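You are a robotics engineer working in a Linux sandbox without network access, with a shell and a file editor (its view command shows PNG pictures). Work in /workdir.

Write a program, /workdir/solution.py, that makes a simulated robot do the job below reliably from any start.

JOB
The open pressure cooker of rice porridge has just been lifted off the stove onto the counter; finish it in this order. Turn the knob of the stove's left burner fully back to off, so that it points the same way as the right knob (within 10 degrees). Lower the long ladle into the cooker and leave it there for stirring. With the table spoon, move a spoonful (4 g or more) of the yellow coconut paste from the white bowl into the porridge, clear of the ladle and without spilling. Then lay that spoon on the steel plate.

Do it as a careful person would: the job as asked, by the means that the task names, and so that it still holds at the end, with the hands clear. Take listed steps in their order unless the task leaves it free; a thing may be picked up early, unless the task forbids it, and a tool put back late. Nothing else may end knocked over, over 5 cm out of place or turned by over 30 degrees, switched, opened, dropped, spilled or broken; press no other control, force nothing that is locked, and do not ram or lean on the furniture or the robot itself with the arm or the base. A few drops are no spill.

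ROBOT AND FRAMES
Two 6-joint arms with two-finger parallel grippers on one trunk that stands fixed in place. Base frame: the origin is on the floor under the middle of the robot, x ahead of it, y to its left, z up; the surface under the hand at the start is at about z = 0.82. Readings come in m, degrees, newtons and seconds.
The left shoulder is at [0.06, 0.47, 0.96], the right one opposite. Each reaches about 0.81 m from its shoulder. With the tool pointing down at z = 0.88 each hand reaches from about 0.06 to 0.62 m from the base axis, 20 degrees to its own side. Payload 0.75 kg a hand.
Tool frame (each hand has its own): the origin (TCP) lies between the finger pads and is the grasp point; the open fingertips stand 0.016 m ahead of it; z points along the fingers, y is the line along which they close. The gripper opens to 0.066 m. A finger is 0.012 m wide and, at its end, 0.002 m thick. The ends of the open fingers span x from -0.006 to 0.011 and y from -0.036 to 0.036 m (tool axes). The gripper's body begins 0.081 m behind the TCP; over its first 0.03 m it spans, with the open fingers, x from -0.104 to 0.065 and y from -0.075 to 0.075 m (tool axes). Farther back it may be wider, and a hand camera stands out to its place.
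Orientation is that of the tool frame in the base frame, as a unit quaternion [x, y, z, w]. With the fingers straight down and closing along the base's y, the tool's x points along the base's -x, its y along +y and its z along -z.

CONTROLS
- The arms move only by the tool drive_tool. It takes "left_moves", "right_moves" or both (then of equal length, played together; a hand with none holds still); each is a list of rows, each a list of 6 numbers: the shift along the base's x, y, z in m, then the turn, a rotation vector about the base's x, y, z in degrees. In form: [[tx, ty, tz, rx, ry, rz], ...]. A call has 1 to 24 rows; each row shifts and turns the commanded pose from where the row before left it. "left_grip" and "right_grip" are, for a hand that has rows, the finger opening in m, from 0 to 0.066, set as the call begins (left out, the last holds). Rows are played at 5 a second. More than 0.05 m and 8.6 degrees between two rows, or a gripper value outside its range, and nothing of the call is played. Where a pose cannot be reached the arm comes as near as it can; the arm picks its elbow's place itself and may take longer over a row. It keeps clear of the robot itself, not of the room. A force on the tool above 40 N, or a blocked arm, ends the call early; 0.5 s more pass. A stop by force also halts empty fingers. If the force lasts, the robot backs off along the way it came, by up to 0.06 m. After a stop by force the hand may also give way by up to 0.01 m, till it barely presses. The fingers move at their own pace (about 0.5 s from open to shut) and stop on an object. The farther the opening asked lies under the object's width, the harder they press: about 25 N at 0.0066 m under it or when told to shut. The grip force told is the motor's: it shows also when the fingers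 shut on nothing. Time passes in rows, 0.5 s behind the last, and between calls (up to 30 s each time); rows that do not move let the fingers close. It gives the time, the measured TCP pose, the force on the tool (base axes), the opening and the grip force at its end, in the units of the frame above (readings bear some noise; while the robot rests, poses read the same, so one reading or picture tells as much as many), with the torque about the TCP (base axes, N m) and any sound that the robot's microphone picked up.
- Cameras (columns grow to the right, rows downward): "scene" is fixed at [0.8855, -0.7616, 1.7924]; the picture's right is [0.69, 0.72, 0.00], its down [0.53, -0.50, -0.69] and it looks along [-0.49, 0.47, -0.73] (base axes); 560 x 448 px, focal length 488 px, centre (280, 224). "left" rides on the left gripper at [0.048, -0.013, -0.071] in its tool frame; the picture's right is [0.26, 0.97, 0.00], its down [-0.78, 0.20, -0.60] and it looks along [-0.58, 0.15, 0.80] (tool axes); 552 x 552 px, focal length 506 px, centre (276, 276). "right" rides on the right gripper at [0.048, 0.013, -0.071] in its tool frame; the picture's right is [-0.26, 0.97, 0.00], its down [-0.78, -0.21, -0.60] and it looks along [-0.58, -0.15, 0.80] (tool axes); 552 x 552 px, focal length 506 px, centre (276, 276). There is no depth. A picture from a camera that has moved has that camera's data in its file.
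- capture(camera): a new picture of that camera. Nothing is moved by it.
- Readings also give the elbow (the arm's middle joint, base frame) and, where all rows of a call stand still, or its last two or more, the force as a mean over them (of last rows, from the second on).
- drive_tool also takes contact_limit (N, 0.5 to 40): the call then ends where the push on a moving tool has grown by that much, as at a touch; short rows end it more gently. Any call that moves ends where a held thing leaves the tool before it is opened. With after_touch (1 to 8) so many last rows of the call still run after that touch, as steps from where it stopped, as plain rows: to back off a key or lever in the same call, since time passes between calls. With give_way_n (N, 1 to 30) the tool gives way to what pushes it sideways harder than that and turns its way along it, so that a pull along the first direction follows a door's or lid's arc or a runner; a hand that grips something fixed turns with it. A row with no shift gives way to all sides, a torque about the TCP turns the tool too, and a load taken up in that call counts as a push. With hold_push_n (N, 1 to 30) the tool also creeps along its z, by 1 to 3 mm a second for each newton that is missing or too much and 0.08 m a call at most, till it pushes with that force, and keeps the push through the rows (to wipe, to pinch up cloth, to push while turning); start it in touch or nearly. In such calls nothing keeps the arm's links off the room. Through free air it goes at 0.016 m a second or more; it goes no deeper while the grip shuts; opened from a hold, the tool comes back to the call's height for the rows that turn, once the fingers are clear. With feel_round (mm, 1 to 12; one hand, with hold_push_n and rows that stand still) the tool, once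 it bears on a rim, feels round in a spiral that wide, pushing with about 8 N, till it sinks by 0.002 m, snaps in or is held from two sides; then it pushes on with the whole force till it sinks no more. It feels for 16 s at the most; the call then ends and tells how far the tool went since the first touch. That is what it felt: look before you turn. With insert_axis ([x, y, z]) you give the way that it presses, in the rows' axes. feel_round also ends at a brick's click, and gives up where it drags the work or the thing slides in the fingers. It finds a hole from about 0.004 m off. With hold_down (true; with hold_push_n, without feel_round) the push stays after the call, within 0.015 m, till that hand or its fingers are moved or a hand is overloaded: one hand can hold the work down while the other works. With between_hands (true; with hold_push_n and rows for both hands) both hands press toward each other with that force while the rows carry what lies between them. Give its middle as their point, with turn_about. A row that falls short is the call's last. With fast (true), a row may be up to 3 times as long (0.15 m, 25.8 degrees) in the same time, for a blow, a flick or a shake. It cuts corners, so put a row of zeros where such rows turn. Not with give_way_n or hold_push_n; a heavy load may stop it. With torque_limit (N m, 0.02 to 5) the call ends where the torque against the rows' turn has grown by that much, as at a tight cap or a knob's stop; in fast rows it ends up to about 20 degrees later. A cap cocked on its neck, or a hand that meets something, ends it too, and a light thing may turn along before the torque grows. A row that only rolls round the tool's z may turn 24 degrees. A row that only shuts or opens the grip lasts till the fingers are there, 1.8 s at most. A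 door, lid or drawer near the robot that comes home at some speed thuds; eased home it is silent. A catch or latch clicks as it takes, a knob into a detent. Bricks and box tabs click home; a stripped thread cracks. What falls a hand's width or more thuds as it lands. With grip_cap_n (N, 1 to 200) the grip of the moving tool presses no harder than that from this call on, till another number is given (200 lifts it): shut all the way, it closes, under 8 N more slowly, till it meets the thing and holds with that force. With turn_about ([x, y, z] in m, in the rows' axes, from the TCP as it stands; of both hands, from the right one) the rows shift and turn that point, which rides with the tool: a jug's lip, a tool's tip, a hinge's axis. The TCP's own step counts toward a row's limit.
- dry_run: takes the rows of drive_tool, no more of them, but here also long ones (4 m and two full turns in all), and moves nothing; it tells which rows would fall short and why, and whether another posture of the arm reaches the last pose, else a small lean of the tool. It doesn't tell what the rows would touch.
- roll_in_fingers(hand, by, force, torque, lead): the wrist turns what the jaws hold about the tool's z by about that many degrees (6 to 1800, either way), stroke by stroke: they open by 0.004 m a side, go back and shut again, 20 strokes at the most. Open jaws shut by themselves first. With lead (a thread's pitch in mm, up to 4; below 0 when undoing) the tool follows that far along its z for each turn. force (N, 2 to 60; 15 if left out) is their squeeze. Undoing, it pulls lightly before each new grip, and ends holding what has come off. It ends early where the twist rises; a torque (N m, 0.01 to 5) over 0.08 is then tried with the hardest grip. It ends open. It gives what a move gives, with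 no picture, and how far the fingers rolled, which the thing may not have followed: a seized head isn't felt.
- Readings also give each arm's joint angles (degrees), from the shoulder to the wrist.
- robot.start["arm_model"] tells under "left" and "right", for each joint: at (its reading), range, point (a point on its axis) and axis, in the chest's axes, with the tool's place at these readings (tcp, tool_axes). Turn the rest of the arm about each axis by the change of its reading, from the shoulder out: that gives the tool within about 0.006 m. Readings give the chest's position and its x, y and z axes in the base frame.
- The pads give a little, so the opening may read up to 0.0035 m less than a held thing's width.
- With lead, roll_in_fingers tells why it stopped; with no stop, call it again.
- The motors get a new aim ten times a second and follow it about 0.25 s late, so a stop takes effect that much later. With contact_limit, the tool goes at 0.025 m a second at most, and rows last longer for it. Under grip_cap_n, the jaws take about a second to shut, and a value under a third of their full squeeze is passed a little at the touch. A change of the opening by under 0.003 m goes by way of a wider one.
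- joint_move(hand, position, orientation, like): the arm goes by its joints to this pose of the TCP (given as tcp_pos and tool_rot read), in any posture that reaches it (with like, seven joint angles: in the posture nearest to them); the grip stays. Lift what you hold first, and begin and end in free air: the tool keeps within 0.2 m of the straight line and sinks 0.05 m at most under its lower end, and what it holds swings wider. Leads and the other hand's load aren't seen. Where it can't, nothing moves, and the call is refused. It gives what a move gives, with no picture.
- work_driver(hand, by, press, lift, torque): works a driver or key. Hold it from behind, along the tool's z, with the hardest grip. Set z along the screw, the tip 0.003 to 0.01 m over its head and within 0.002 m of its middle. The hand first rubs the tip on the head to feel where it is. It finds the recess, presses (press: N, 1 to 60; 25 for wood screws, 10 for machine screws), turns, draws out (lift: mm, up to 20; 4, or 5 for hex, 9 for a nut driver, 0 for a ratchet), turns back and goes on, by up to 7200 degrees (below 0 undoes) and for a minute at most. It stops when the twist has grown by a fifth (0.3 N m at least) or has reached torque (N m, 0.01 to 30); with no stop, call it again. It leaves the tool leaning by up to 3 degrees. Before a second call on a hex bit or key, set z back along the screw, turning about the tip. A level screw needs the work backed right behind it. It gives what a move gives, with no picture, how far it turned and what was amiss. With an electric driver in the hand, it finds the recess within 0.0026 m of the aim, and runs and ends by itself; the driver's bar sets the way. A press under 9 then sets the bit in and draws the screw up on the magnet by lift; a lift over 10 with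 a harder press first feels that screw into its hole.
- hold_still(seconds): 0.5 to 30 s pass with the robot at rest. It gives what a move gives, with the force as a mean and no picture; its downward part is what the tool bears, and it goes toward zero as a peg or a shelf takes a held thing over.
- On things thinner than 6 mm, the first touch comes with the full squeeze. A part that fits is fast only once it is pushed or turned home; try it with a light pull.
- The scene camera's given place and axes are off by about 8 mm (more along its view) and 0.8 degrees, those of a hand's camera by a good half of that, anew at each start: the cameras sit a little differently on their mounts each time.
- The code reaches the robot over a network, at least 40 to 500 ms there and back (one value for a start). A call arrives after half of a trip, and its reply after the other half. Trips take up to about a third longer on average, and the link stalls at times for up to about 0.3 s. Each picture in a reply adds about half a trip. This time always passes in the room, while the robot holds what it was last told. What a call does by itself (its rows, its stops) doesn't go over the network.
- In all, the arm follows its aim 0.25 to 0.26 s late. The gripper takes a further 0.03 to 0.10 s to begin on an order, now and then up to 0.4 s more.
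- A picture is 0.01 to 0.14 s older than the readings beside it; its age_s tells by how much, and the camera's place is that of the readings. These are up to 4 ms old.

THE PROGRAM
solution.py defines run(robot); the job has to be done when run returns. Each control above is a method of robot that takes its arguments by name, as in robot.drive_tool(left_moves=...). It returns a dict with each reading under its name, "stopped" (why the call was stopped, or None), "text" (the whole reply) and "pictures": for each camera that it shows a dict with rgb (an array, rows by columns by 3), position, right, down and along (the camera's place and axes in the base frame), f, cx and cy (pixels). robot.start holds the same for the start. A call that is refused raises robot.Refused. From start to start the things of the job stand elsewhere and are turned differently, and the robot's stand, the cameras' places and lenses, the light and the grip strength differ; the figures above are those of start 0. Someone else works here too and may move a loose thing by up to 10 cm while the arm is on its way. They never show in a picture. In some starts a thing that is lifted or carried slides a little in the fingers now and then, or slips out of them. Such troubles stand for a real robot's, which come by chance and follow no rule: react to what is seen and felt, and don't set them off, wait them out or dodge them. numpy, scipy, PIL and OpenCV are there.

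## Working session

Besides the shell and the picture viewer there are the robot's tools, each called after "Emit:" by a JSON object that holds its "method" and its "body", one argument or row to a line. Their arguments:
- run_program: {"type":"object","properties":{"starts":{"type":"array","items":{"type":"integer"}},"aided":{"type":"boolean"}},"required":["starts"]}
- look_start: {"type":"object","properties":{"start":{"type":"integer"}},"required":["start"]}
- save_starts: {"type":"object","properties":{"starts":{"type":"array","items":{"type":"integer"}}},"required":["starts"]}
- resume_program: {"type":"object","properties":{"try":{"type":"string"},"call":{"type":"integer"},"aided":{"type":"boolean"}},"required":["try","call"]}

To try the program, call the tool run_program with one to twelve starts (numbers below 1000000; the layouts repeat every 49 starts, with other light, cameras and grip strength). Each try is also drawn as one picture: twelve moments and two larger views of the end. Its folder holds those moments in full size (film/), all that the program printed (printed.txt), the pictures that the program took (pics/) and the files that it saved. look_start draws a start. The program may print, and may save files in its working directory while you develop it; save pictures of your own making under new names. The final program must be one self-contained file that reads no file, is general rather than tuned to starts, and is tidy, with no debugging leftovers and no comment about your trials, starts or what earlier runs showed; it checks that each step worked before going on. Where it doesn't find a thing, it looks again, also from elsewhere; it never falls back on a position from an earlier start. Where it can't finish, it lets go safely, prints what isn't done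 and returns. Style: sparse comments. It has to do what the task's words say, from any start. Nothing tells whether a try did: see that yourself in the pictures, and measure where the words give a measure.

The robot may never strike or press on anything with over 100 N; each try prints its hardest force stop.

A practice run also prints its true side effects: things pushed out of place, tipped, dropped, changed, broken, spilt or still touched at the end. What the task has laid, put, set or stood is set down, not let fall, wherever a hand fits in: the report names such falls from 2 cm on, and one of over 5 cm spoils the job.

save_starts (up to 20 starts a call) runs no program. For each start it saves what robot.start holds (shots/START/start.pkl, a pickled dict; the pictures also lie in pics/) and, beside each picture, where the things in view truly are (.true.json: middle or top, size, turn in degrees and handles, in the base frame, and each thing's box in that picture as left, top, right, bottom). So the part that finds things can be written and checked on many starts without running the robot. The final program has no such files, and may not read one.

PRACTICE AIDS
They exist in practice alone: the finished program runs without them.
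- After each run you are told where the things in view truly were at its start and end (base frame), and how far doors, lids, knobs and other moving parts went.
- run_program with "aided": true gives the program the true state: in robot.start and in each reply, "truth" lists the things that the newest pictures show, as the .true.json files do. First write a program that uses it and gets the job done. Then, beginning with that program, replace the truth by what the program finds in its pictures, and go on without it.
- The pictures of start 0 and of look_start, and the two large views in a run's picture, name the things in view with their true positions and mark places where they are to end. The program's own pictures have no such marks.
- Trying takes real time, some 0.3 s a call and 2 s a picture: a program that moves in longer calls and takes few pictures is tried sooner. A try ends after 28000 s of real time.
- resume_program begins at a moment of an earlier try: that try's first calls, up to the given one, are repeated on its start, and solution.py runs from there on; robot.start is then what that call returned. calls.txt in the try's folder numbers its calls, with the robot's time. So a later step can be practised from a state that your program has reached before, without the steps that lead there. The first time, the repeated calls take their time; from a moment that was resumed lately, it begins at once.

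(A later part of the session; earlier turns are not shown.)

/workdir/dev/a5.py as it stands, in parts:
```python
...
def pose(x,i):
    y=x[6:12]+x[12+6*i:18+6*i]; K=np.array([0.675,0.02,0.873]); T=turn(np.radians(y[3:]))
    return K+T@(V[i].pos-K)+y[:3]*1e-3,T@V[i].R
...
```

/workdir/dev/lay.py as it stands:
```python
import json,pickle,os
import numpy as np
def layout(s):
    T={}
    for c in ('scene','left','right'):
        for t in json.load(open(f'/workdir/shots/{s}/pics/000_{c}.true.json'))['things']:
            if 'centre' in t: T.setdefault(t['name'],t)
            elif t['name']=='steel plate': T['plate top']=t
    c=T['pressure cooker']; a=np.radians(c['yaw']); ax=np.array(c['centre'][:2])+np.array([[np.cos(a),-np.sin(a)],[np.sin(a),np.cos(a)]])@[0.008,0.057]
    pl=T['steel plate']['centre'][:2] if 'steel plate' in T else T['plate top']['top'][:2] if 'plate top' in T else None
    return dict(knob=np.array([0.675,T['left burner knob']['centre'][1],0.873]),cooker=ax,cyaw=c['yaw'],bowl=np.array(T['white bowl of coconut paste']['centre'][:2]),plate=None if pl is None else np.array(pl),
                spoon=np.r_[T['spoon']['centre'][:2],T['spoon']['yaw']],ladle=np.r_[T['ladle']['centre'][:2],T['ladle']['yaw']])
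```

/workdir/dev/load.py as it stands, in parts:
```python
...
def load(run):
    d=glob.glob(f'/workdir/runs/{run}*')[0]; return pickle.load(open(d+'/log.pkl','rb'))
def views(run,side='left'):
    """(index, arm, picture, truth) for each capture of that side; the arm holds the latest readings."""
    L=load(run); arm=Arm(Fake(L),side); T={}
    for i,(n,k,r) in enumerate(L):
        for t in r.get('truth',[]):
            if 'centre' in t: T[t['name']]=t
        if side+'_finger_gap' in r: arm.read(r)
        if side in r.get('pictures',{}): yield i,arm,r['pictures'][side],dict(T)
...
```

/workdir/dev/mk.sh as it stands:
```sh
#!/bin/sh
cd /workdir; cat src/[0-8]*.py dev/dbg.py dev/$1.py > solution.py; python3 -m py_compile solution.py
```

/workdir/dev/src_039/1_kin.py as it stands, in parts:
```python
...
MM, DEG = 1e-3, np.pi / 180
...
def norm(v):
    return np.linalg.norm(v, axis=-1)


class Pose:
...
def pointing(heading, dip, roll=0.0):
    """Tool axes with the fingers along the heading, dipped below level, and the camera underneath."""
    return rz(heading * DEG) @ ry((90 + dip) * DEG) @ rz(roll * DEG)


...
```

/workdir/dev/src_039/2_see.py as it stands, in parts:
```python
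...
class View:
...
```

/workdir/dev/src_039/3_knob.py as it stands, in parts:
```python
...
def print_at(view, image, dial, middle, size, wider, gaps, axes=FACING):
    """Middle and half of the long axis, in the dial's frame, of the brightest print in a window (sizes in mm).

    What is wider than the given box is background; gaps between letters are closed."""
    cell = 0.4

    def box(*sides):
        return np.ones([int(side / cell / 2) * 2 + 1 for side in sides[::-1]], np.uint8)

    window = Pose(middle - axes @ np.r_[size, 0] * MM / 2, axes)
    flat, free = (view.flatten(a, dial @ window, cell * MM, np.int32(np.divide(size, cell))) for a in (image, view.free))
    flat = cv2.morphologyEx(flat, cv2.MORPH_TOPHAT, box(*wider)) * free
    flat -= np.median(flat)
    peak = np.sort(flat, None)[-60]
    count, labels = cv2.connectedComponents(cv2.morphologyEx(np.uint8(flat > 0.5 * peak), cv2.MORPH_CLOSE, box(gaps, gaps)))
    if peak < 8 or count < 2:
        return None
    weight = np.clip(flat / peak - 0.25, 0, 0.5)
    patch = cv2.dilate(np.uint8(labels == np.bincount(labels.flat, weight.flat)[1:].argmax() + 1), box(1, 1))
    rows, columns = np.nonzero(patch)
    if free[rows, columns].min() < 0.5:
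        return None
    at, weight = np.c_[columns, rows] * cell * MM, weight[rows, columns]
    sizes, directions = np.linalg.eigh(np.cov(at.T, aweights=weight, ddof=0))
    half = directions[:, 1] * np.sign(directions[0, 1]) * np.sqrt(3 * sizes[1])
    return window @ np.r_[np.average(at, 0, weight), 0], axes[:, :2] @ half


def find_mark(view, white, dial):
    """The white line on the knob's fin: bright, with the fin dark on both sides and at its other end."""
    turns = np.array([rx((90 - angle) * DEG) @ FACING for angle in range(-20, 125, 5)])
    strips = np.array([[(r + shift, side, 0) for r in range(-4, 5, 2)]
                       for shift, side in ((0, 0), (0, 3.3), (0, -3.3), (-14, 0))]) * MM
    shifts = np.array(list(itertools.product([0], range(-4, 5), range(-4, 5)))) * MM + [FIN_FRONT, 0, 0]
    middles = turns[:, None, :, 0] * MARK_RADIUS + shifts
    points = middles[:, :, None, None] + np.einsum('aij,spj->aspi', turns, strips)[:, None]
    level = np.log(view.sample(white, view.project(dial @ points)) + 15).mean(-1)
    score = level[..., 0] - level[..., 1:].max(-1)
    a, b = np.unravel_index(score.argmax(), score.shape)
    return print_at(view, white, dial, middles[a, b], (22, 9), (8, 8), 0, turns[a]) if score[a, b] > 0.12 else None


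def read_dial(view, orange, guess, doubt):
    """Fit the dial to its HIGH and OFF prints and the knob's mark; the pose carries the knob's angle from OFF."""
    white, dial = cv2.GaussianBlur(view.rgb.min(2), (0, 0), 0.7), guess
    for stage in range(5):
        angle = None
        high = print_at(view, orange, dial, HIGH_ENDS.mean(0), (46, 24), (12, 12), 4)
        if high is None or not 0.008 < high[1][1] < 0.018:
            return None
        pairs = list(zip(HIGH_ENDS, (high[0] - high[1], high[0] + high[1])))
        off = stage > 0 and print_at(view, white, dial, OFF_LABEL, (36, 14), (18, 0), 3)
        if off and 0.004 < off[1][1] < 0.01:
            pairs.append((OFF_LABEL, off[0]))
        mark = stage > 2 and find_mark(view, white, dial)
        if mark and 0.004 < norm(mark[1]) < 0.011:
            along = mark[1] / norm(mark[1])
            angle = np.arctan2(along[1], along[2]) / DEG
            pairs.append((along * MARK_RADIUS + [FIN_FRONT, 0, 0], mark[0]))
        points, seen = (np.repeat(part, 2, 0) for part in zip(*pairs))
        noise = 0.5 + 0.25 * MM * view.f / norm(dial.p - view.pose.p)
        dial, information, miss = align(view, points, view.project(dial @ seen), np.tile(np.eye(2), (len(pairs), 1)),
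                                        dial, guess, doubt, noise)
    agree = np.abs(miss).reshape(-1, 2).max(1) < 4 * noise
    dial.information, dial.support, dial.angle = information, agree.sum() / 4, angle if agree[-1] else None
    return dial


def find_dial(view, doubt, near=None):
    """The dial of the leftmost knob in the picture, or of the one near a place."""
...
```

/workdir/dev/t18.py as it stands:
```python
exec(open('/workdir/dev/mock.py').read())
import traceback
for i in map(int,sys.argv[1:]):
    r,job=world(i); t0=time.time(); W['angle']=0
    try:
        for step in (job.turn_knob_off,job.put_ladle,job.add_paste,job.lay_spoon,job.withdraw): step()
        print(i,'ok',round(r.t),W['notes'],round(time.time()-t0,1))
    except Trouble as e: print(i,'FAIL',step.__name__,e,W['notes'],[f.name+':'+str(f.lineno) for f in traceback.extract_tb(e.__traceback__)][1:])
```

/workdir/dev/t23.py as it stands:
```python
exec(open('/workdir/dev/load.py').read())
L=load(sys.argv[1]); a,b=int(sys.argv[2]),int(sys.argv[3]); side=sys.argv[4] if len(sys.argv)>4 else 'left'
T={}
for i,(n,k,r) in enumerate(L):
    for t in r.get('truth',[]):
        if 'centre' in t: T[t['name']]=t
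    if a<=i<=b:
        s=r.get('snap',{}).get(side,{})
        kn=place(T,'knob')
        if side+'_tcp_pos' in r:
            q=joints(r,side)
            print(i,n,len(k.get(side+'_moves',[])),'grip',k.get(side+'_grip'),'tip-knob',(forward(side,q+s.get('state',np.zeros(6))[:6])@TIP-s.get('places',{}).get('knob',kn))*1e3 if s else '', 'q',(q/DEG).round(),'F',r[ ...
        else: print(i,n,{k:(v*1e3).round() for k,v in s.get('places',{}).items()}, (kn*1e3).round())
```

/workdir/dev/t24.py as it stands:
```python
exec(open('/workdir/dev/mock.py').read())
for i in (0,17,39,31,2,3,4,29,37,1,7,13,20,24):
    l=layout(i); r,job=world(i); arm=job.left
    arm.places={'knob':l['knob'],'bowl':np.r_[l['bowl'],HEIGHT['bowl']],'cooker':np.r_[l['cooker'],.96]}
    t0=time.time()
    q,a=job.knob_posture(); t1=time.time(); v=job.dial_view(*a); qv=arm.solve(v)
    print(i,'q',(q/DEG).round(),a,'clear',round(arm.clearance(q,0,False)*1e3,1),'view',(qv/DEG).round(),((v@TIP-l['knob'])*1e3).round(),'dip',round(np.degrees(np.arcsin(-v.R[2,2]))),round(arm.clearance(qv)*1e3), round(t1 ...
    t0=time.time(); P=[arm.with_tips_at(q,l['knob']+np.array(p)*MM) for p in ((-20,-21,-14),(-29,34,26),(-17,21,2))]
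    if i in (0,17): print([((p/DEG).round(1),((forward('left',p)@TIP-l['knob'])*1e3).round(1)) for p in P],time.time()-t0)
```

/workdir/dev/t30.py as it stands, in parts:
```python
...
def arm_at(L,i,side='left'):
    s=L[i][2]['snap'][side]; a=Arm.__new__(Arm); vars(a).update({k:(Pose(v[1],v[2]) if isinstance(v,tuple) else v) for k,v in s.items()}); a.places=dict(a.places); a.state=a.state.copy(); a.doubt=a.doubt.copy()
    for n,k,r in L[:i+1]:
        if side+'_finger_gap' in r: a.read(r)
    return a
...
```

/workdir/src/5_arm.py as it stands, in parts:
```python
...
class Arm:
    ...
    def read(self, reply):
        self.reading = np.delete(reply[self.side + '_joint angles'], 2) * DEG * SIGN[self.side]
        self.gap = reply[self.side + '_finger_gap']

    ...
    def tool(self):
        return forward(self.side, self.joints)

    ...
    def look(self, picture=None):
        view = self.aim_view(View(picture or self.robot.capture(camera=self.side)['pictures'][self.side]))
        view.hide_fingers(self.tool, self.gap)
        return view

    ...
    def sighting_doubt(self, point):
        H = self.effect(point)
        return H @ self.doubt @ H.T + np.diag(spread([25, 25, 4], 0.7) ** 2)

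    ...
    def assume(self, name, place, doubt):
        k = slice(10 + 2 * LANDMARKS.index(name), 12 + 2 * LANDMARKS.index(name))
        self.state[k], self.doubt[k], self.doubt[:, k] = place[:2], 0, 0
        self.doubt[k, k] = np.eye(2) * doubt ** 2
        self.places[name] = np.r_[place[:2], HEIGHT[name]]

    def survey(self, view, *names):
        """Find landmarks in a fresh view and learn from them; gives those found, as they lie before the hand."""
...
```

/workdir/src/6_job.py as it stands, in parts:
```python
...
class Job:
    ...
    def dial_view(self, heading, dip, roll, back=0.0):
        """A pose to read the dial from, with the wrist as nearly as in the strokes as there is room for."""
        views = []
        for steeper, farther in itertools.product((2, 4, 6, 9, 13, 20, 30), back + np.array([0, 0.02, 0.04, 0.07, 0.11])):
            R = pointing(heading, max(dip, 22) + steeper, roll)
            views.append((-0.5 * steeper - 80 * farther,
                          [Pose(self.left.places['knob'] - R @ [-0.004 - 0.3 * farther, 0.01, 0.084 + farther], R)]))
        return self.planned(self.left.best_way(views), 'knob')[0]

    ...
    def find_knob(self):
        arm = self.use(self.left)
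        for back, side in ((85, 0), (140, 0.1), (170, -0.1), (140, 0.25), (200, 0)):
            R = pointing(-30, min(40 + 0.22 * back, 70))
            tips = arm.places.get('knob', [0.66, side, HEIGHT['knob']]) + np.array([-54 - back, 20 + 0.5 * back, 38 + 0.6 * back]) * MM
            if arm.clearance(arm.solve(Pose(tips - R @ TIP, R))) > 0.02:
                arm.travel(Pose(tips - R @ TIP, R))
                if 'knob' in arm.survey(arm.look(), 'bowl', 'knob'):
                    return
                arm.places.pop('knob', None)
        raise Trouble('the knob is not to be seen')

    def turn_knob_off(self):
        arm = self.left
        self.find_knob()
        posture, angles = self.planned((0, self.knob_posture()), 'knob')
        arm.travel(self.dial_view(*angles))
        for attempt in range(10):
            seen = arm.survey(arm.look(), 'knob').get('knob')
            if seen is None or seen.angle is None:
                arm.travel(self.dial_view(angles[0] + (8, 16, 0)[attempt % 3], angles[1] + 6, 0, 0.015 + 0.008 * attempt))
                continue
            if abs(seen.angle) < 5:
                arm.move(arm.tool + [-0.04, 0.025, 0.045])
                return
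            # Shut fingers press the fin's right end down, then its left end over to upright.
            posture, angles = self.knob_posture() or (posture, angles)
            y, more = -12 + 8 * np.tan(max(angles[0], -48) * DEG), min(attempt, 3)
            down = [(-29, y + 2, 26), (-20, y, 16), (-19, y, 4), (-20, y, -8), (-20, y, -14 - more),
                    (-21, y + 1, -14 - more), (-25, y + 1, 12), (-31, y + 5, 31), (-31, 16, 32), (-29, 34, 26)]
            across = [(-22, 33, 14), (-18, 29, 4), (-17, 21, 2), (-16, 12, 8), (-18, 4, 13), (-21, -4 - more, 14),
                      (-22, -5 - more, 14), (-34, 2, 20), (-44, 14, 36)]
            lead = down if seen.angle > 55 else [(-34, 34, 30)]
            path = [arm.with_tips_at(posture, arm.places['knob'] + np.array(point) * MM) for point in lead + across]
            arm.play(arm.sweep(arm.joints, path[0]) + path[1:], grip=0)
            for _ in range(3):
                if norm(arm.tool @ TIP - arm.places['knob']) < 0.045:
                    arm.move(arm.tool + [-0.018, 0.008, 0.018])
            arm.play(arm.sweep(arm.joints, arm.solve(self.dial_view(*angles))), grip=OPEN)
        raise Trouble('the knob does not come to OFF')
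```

View /workdir/dev/m0.png

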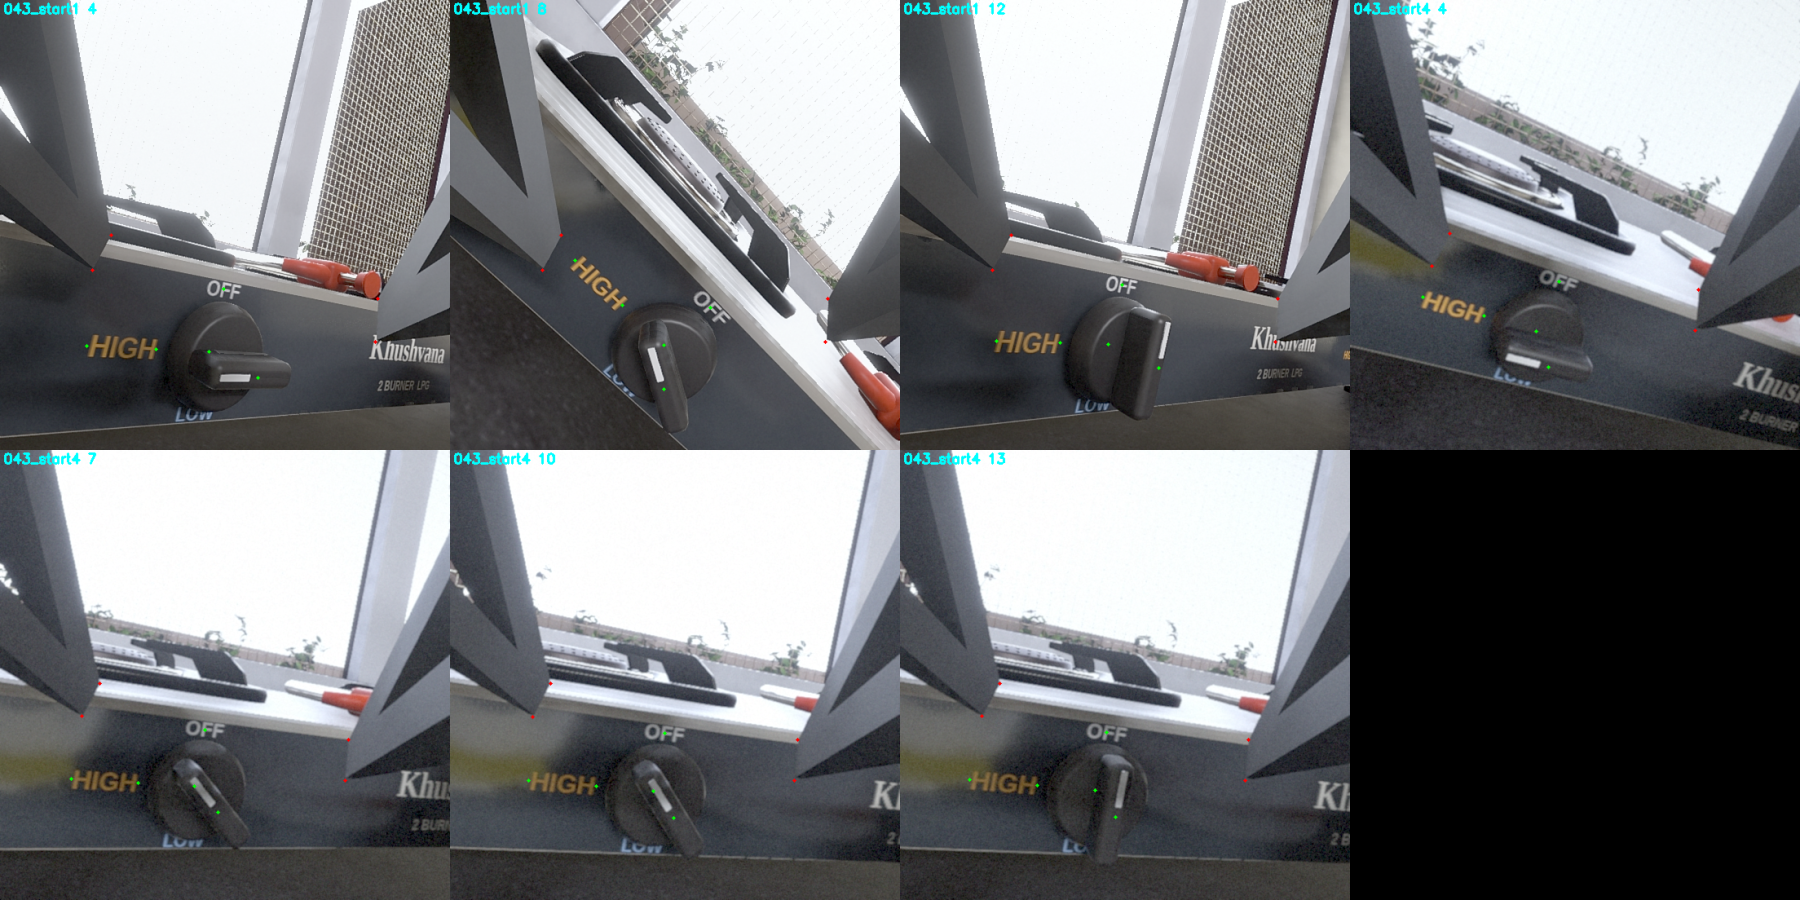

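```bash
cd /workdir/dev; sed -i "s#d=glob.glob(f'/workdir/runs/{run}\*')\[0\]#d=sorted(glob.glob(f'/workdir/runs/{run}*'),key=len)[0]#" load.py; python3 t30.py 043_start1; python3 t23.py 043_start1 1 22 | cut -c1-150
```

```text
043_start1 2 raw-prior [-10.71 -17.89  -3.82] post seen-place [-0.89 -1.54 -0.09] tilt [-0.03 -0.5  -1.22] sd [2.77 1.35 1.82] sup 1.0 89 place [668.46  -1.49] [ 0.54  0.02 -0.12 -5.92  0.15 -0.32]
043_start1 6 raw-prior [-1.61 -3.38  1.59] post seen-place [-0.46 -1.07  0.91] tilt [ 0.46 -0.08 -0.21] sd [2.16 0.27 0.55] sup 1.0 90 place [666.73  -3.94] [ 0.49 -0.02 -0.26 -6.3   0.36 -0.37]
043_start1 12 raw-prior [-2.15 -2.18  1.28] post seen-place [-1.04 -1.26  0.97] tilt [ 0.05  0.31 -0.05] sd [1.94 0.46 0.54] sup 1.0 10 place [665.79  -4.35] [ 0.49 -0.01 -0.32 -6.4   0.5  -0.3 ]
mount [3.36 1.74 6.73]
1 drive_tool 8 grip None tip-knob [-140.82   64.45   85.87] q [-42.  33.  64.  13.  54. -13.] F [3.3, -4.6, 5.9] knob 90.0 bowl [488. 166. 879.] None
2 capture {'bowl': array([483., 158., 879.]), 'knob': array([678.,  15., 873.]), 'cooker': array([ 476., -204.,  960.])} [675.  20. 873.]
3 drive_tool 6 grip None tip-knob [-62.73  10.74  26.15] q [ -46.   47.   66.   77.   20. -100.] F [2.5, -3.9, 3.5] knob 90.0 bowl [488. 166. 879.] No
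4 capture {'bowl': array([482., 152., 879.]), 'knob': array([668.,  -1., 873.]), 'cooker': array([ 476., -204.,  960.])} [675.  20. 873.]
5 drive_tool 8 grip None tip-knob [-73.82  11.19  39.11] q [-49.  47.  59.  59.  34. -66.] F [1.7, 0.1, 3.9] knob 90.0 bowl [488. 166. 879.] None
6 capture {'bowl': array([482., 152., 879.]), 'knob': array([668.,  -1., 873.]), 'cooker': array([ 476., -204.,  960.])} [675.  20. 873.]
7 drive_tool 21 grip 0 tip-knob [-13.25  18.66   9.77] q [-43.  56.  52.  67.  22. -87.] F [8.1, -9.7, -1.0] knob 8.7 bowl [488. 166. 879.] stopped in
8 drive_tool 1 grip None tip-knob [-32.48  27.42  19.2 ] q [-44.  50.  61.  73.  21. -94.] F [15.5, -15.7, -7.3] knob 8.7 bowl [488. 166. 879.] None
9 drive_tool 1 grip 0.066 tip-knob [-62.18  15.13  28.71] q [ -46.   46.   68.   78.   19. -100.] F [14.7, -15.5, -7.9] knob 8.7 bowl [488. 166. 879.]
10 capture {'bowl': array([481., 151., 879.]), 'knob': array([667.,  -4., 873.]), 'cooker': array([ 476., -204.,  960.])} [676.  19. 873.]
11 drive_tool 3 grip None tip-knob [-87.85  28.86  41.77] q [-47.  40.  73.  62.  22. -66.] F [14.7, -15.5, -6.4] knob 8.7 bowl [488. 166. 879.] None
12 capture {'bowl': array([481., 151., 879.]), 'knob': array([667.,  -4., 873.]), 'cooker': array([ 476., -204.,  960.])} [676.  19. 873.]
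13 drive_tool 12 grip 0 tip-knob [-14.46   8.94   8.93] q [-44.  57.  50.  65.  22. -88.] F [-3.7, 0.2, 2.4] knob 6.4 bowl [488. 166. 879.] stopped in
14 drive_tool 1 grip None tip-knob [-35.44  17.46  22.09] q [-45.  51.  60.  74.  21. -96.] F [16.8, -17.0, -8.5] knob 7.5 bowl [488. 166. 879.] None
15 drive_tool 1 grip None tip-knob [-53.67  24.41  39.33] q [ -46.   45.   67.   79.   21. -102.] F [15.7, -14.6, -7.1] knob 7.5 bowl [488. 166. 879.]
16 drive_tool 1 grip 0.066 tip-knob [-62.17  14.74  25.93] q [-46.  46.  67.  77.  20. -99.] F [-9.4, 10.5, 5.0] knob 7.5 bowl [488. 166. 879.] None
17 capture {'bowl': array([480., 151., 879.]), 'knob': array([666.,  -4., 873.]), 'cooker': array([ 476., -204.,  960.])} [678.  18. 873.]
18 drive_tool 10 grip 0 tip-knob [-12.88   7.65  10.87] q [-44.  58.  49.  66.  22. -87.] F [3.6, -3.5, -0.3] knob 0.0 bowl [488. 166. 879.] stopped i
19 drive_tool 1 grip None tip-knob [-32.56  15.52  25.88] q [-45.  52.  58.  73.  21. -94.] F [14.7, -16.3, -6.8] knob 0.0 bowl [488. 166. 879.] None
20 drive_tool 1 grip None tip-knob [-51.13  22.11  43.18] q [ -46.   46.   66.   78.   21. -100.] F [13.9, -16.1, -7.0] knob 0.0 bowl [488. 166. 879.]
21 drive_tool 1 grip 0.066 tip-knob [-61.84  14.72  23.85] q [ -46.   47.   67.   78.   20. -100.] F [1.8, -2.9, 2.9] knob 0.0 bowl [488. 166. 879.] N
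22 capture {'bowl': array([481., 150., 879.]), 'knob': array([666.,  -5., 873.]), 'cooker': array([ 476., -204.,  960.])} [680.  17. 873.]
```

View /workdir/dev/m0.png

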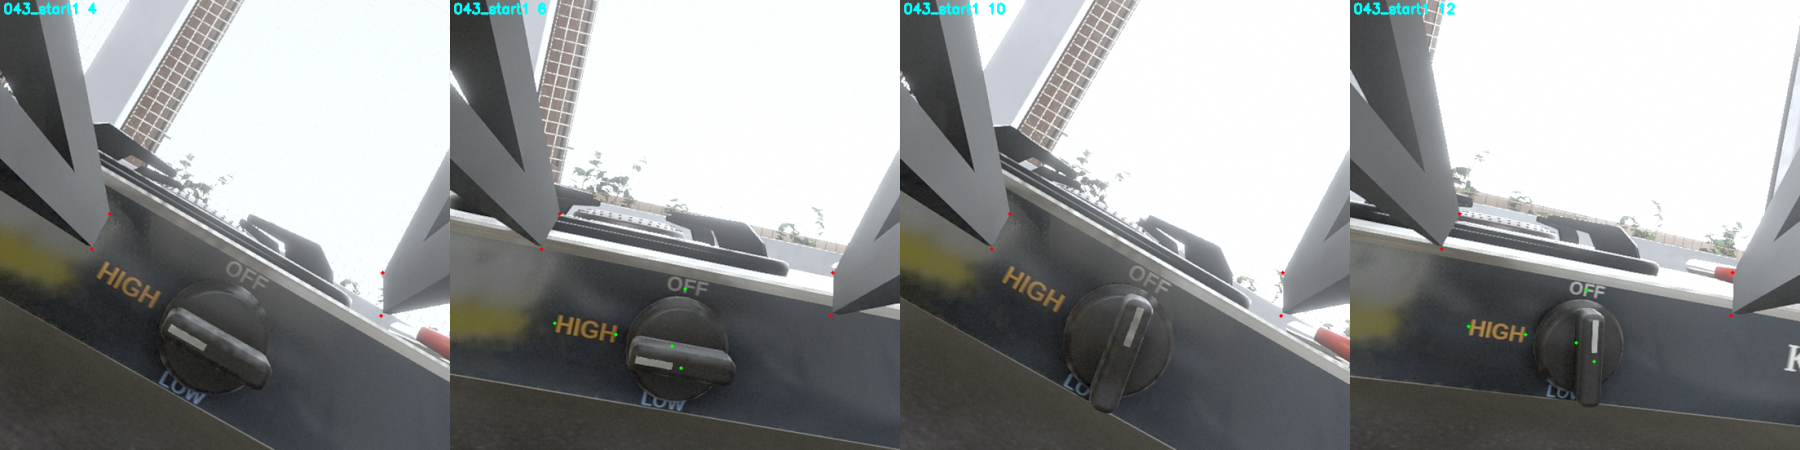

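```bash
cd /workdir/dev; cat > t31.py <<'E'
__name__='x'; exec(open('/workdir/dev/t30.py').read())
L=load(sys.argv[1])
_pa=print_at
def print_at(view,image,dial,middle,size,*a):
    r=_pa(view,image,dial,middle,size,*a); print('   ',size,r and (r[0]*1e3,r[1]*1e3)); return r
_rd=read_dial
def read_dial(v,o,g,d):
    print(' guess',g.p*1e3); r=_rd(v,o,g,d); print(' ->',r and (r.p*1e3,r.support,r.angle)); return r
for i in map(int,sys.argv[2:]):
    a=arm_at(L,i); v=a.look(L[i][2]['pictures']['left']); before=a.places.get('knob'); print(i,before*1e3)
    find_dial(v,a.sighting_doubt(before),before)
E
python3 t31.py 043_start1 4
```

```text
4 [668.46  -1.49 873.  ]
 guess [668.46   0.68 871.62]
    (46, 24) (array([ 0.  , 30.86,  0.09]), array([ 0.  , 12.28,  0.09]))
    (46, 24) (array([ 0.  , 35.19, -0.  ]), array([ 0.  , 12.2 ,  0.06]))
    (36, 14) (array([ 0.  , -3.2 , 22.13]), array([0.  , 6.61, 4.58]))
    (46, 24) (array([ 0.  , 35.5 , -0.01]), array([ 0.  , 11.79,  0.  ]))
    (36, 14) (array([ 0.  ,  0.05, 24.54]), array([ 0.  ,  8.  , -0.63]))
    (46, 24) (array([ 0.  , 35.56, -0.27]), array([ 0.  , 11.71,  0.19]))
    (36, 14) (array([ 0.  , -1.13, 21.42]), array([0.  , 7.07, 2.94]))
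    (22, 9) (array([-26.  ,   6.19,   4.85]), array([ 0.  , 10.45,  0.08]))
    (46, 24) (array([ 0.  , 35.57, -0.16]), array([ 0.  , 11.73,  0.07]))
    (36, 14) (array([ 0.  , -1.23, 21.48]), array([0.  , 6.74, 3.76]))
    (22, 9) (array([-26.  ,   6.87,   5.27]), array([ 0.  ,  9.71, -0.06]))
 -> (array([661.4 ,  -4.5 , 873.18]), np.float64(0.5), None)
 guess [668.46  23.45 862.86]
    (46, 24) (array([ 0.  , 15.98,  8.74]), array([0.  , 3.82, 0.08]))
 -> None
 guess [668.46  21.59 925.4 ]
    (46, 24) (array([ 0.  , 34.97,  2.81]), array([0.  , 0.75, 9.08]))
 -> None
 guess [668.46 -59.02 864.13]
    (46, 24) (array([ 0.  , 44.19, 10.74]), array([ 0.  , 13.72,  0.04]))
    (46, 24) None
 -> None
 guess [668.46 -38.69 837.95]
    (46, 24) (array([ 0.  , 33.28, 10.09]), array([ 0.  ,  7.49, -0.08]))
 -> None
```

```bash
cd /workdir; cat > dev/t32.py <<'E'
__name__='x'; exec(open('/workdir/dev/t30.py').read())
import os
if not os.path.exists('/workdir/dev/dials.pkl'):
    D=[]
    for d in sorted(glob.glob('/workdir/runs/0[34][0-9]_*')):
        run=d.split('/')[-1]
        if run[:3] not in ('039','040','042','043') or not os.path.exists(d+'/log.pkl'): continue
        L=load(run); cnt=0
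        for i,(n,k,r) in enumerate(L):
            if n=='capture' and 'left' in r['pictures'] and i<24 and 'snap' in r:
                a=arm_at(L,i); now=next((t.get('now') for t in r['truth'] if t['name']=='left burner knob'),None)
                if 'knob' in a.places and norm(a.tool.p-a.places['knob'])<.2 and now is not None and now<100 and cnt<5:
                    v=a.look(r['pictures']['left']); cnt+=1
                    D.append((run,i,r['pictures']['left'],v.pose.p,v.pose.R,v.free>0,a.sighting_doubt(a.places['knob']),a.places['knob'],now))
    pickle.dump(D,open('/workdir/dev/dials.pkl','wb'))
D=pickle.load(open('/workdir/dev/dials.pkl','rb')); bad=[]; err=[]
for run,i,pic,p,R,free,doubt,near,now in D:
    v=View(pic,Pose(p,R)); v.free=np.float32(free); d=find_dial(v,doubt,near)
    if d is None or d.angle is None or d.support<1 or abs(d.angle-now)>4: bad.append((run,i,d and float(d.support),d and d.angle and round(d.angle-now)))
    else: err.append(d.angle-now)
print(len(D),len(bad),np.mean(err),np.std(err),bad)
E
cd dev; python3 t32.py; cd ..; python3 - <<'E'
p='src/3_knob.py'; s=open(p).read()
s=s.replace("cv2.MORPH_CLOSE, box(gaps, gaps))","cv2.MORPH_CLOSE, box(gaps, 0))")
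s=s.replace("OFF_LABEL, (36, 14), (18, 0), 3)","OFF_LABEL, (36, 14) if stage < 3 else (24, 9), (18, 0), 3)")
s=s.replace("middles[a, b], (22, 9), (8, 8), 0","middles[a, b], (20, 6), (8, 8), 0")
open(p,'w').write(s)
E
cd dev; python3 t32.py
```

```text
138 8 -0.1042197249558685 0.4981842907224169 [('039_start4', 2, 0.75, 0), ('040_start1', 11, 0.75, 0), ('040_start4', 2, 0.75, 0), ('042_start4', 2, 0.75, 0), ('043_start1', 4, None, None), ('043_start1', 10, None, None), ('043_start39', 4, 0.75, -1), ('043_start4', 2, 0.75, 0)]
138 6 -0.13785176941284913 0.4624094181739239 [('039_start4', 2, 0.75, 0), ('040_start4', 2, 0.75, -1), ('042_start4', 2, 0.75, 0), ('043_start1', 4, 0.75, None), ('043_start39', 4, 0.75, -1), ('043_start4', 2, 0.75, -1)]
```

```bash
cd /workdir; python3 - <<'E'
p='src/6_job.py'; s=open(p).read()
s=s.replace('''itertools.product((2, 4, 6, 9, 13, 20, 30), back + np.array([0, 0.02, 0.04, 0.07, 0.11])):
            R = pointing(heading, max(dip, 22) + steeper, roll)
            views.append((-0.5 * steeper - 80 * farther,''','''itertools.product((0, 3, -3, 7, -7, 13, 22), back + np.array([0, 0.02, 0.04, 0.07, 0.11])):
            R = pointing(heading, max(dip + 5, 35) + steeper, roll)
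            views.append((-0.5 * abs(steeper) - 120 * farther,''')
s=s.replace('''                if 'knob' in arm.survey(arm.look(), 'bowl', 'knob'):
                    return
''','''                if 'knob' in arm.survey(arm.look(), 'bowl', 'knob'):
                    arm.assume('knob', arm.places['knob'], 0.012)
                    return
''')
s=s.replace('''[(-22, 33, 14), (-18, 29, 4), (-17, 21, 2), (-16, 12, 8), (-18, 4, 13), (-21, -4 - more, 14),
                      (-22, -5 - more, 14), (-34, 2, 20), (-44, 14, 36)]''','''[(-26, 32, 12), (-22, 24, 2), (-18, 17, 2), (-17, 11, 8), (-18, 4, 13), (-21, -4 - more, 14),
                      (-22, -5 - more, 14), (-34, 2, 20), (-44, 14, 36)]''')
s=s.replace("arm.places['knob'] + np.array(point) * MM) for point in lead + across]","seen.p + np.array(point) * MM) for point in lead + across]")
s=s.replace("abs(seen.angle) < 5:","abs(seen.angle) < 6:")
open(p,'w').write(s)
E
dev/mk.sh x1; cd dev; python3 t24.py | cut -c1-140 | grep -v array;  python3 t18.py 0 17
```

```text
0 q [-37.  68.  37. -68.  15.  72.] (-52, 20, 0) clear 0.8 view [-35.  51.  52. -33.  27.  40.] [-45.  41.  33.] dip 35 14 0.06 0.0
17 q [-40.  66.  38. -24.  10. -20.] (-44, 23, -45) clear 11.2 view [-38.  51.  52. -12.  23. -30.] [-48.  29.  41.] dip 35 30 0.06 0.0
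39 q [-38.  66.  42. -97.   9.  80.] (-48, 17, -20) clear 8.9 view [-37.  51.  53. -24.  24.   8.] [-47.  35.  36.] dip 35 24 0.07 0.0
31 q [-39.  61.  39.   4.  28. -50.] (-36, 38, -45) clear 5.8 view [-37.  48.  52.   2.  34. -47.] [-46.  19.  48.] dip 43 40 0.12 0.0
2 q [-37.  59.  45.  -6.  21. -38.] (-40, 35, -45) clear 13.8 view [-36.  45.  58.  -7.  27. -36.] [-47.  23.  45.] dip 40 38 0.12 0.0
3 q [-42.  60.  44.  41.  24. -68.] (-24, 32, -20) clear 6.7 view [-42.  46.  60.  34.  27. -62.] [-56.  12.  38.] dip 37 26 0.12 0.0
4 q [-36.  60.  44. -16.  23.  19.] (-44, 35, 0) clear 13.0 view [-34.  45.  60. -17.  26.  22.] [-48.  32.  38.] dip 40 21 0.14 0.0
29 q [-41.  60.  42.  25.  25. -51.] (-28, 35, -20) clear 14.4 view [-41.  46.  57.  20.  29. -46.] [-53.  15.  41.] dip 40 35 0.16 0.0
37 q [-42.  62.  40.  32.  29. -59.] (-24, 35, -20) clear 11.5 view [-42.  47.  55.  27.  32. -55.] [-54.  11.  41.] dip 40 30 0.18 0.0
1 q [-42.  60.  44.  41.  24. -68.] (-24, 32, -20) clear 28.2 view [-42.  46.  60.  34.  27. -62.] [-56.  12.  38.] dip 37 37 0.16 0.0
7 q [-38.  54.  51.  22.  29. -49.] (-24, 41, -20) clear 25.2 view [-37.  43.  59.  16.  36. -43.] [-50.   9.  47.] dip 46 39 0.16 0.0
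13 q [-36.  53.  53.   7.  25.  -9.] (-32, 41, 0) clear 10.8 view [-35.  41.  63.   3.  32.  -5.] [-50.  19.  44.] dip 46 29 0.14 0.0
20 q [-40.  60.  44.  17.  23. -40.] (-32, 35, -20) clear 11.9 view [-39.  45.  59.  12.  27. -35.] [-52.  19.  41.] dip 40 28 0.16 0.0
24 q [-40.  60.  44.  17.  23. -40.] (-32, 35, -20) clear 12.9 view [-39.  47.  53.   9.  33. -32.] [-50.  17.  44.] dip 43 18 0.11 0.0
0 ok 132 ['rel ladle', 'rel spoon', 'rel spoon'] 2.4
17 ok 114 ['rel ladle', 'rel spoon'] 1.3
```

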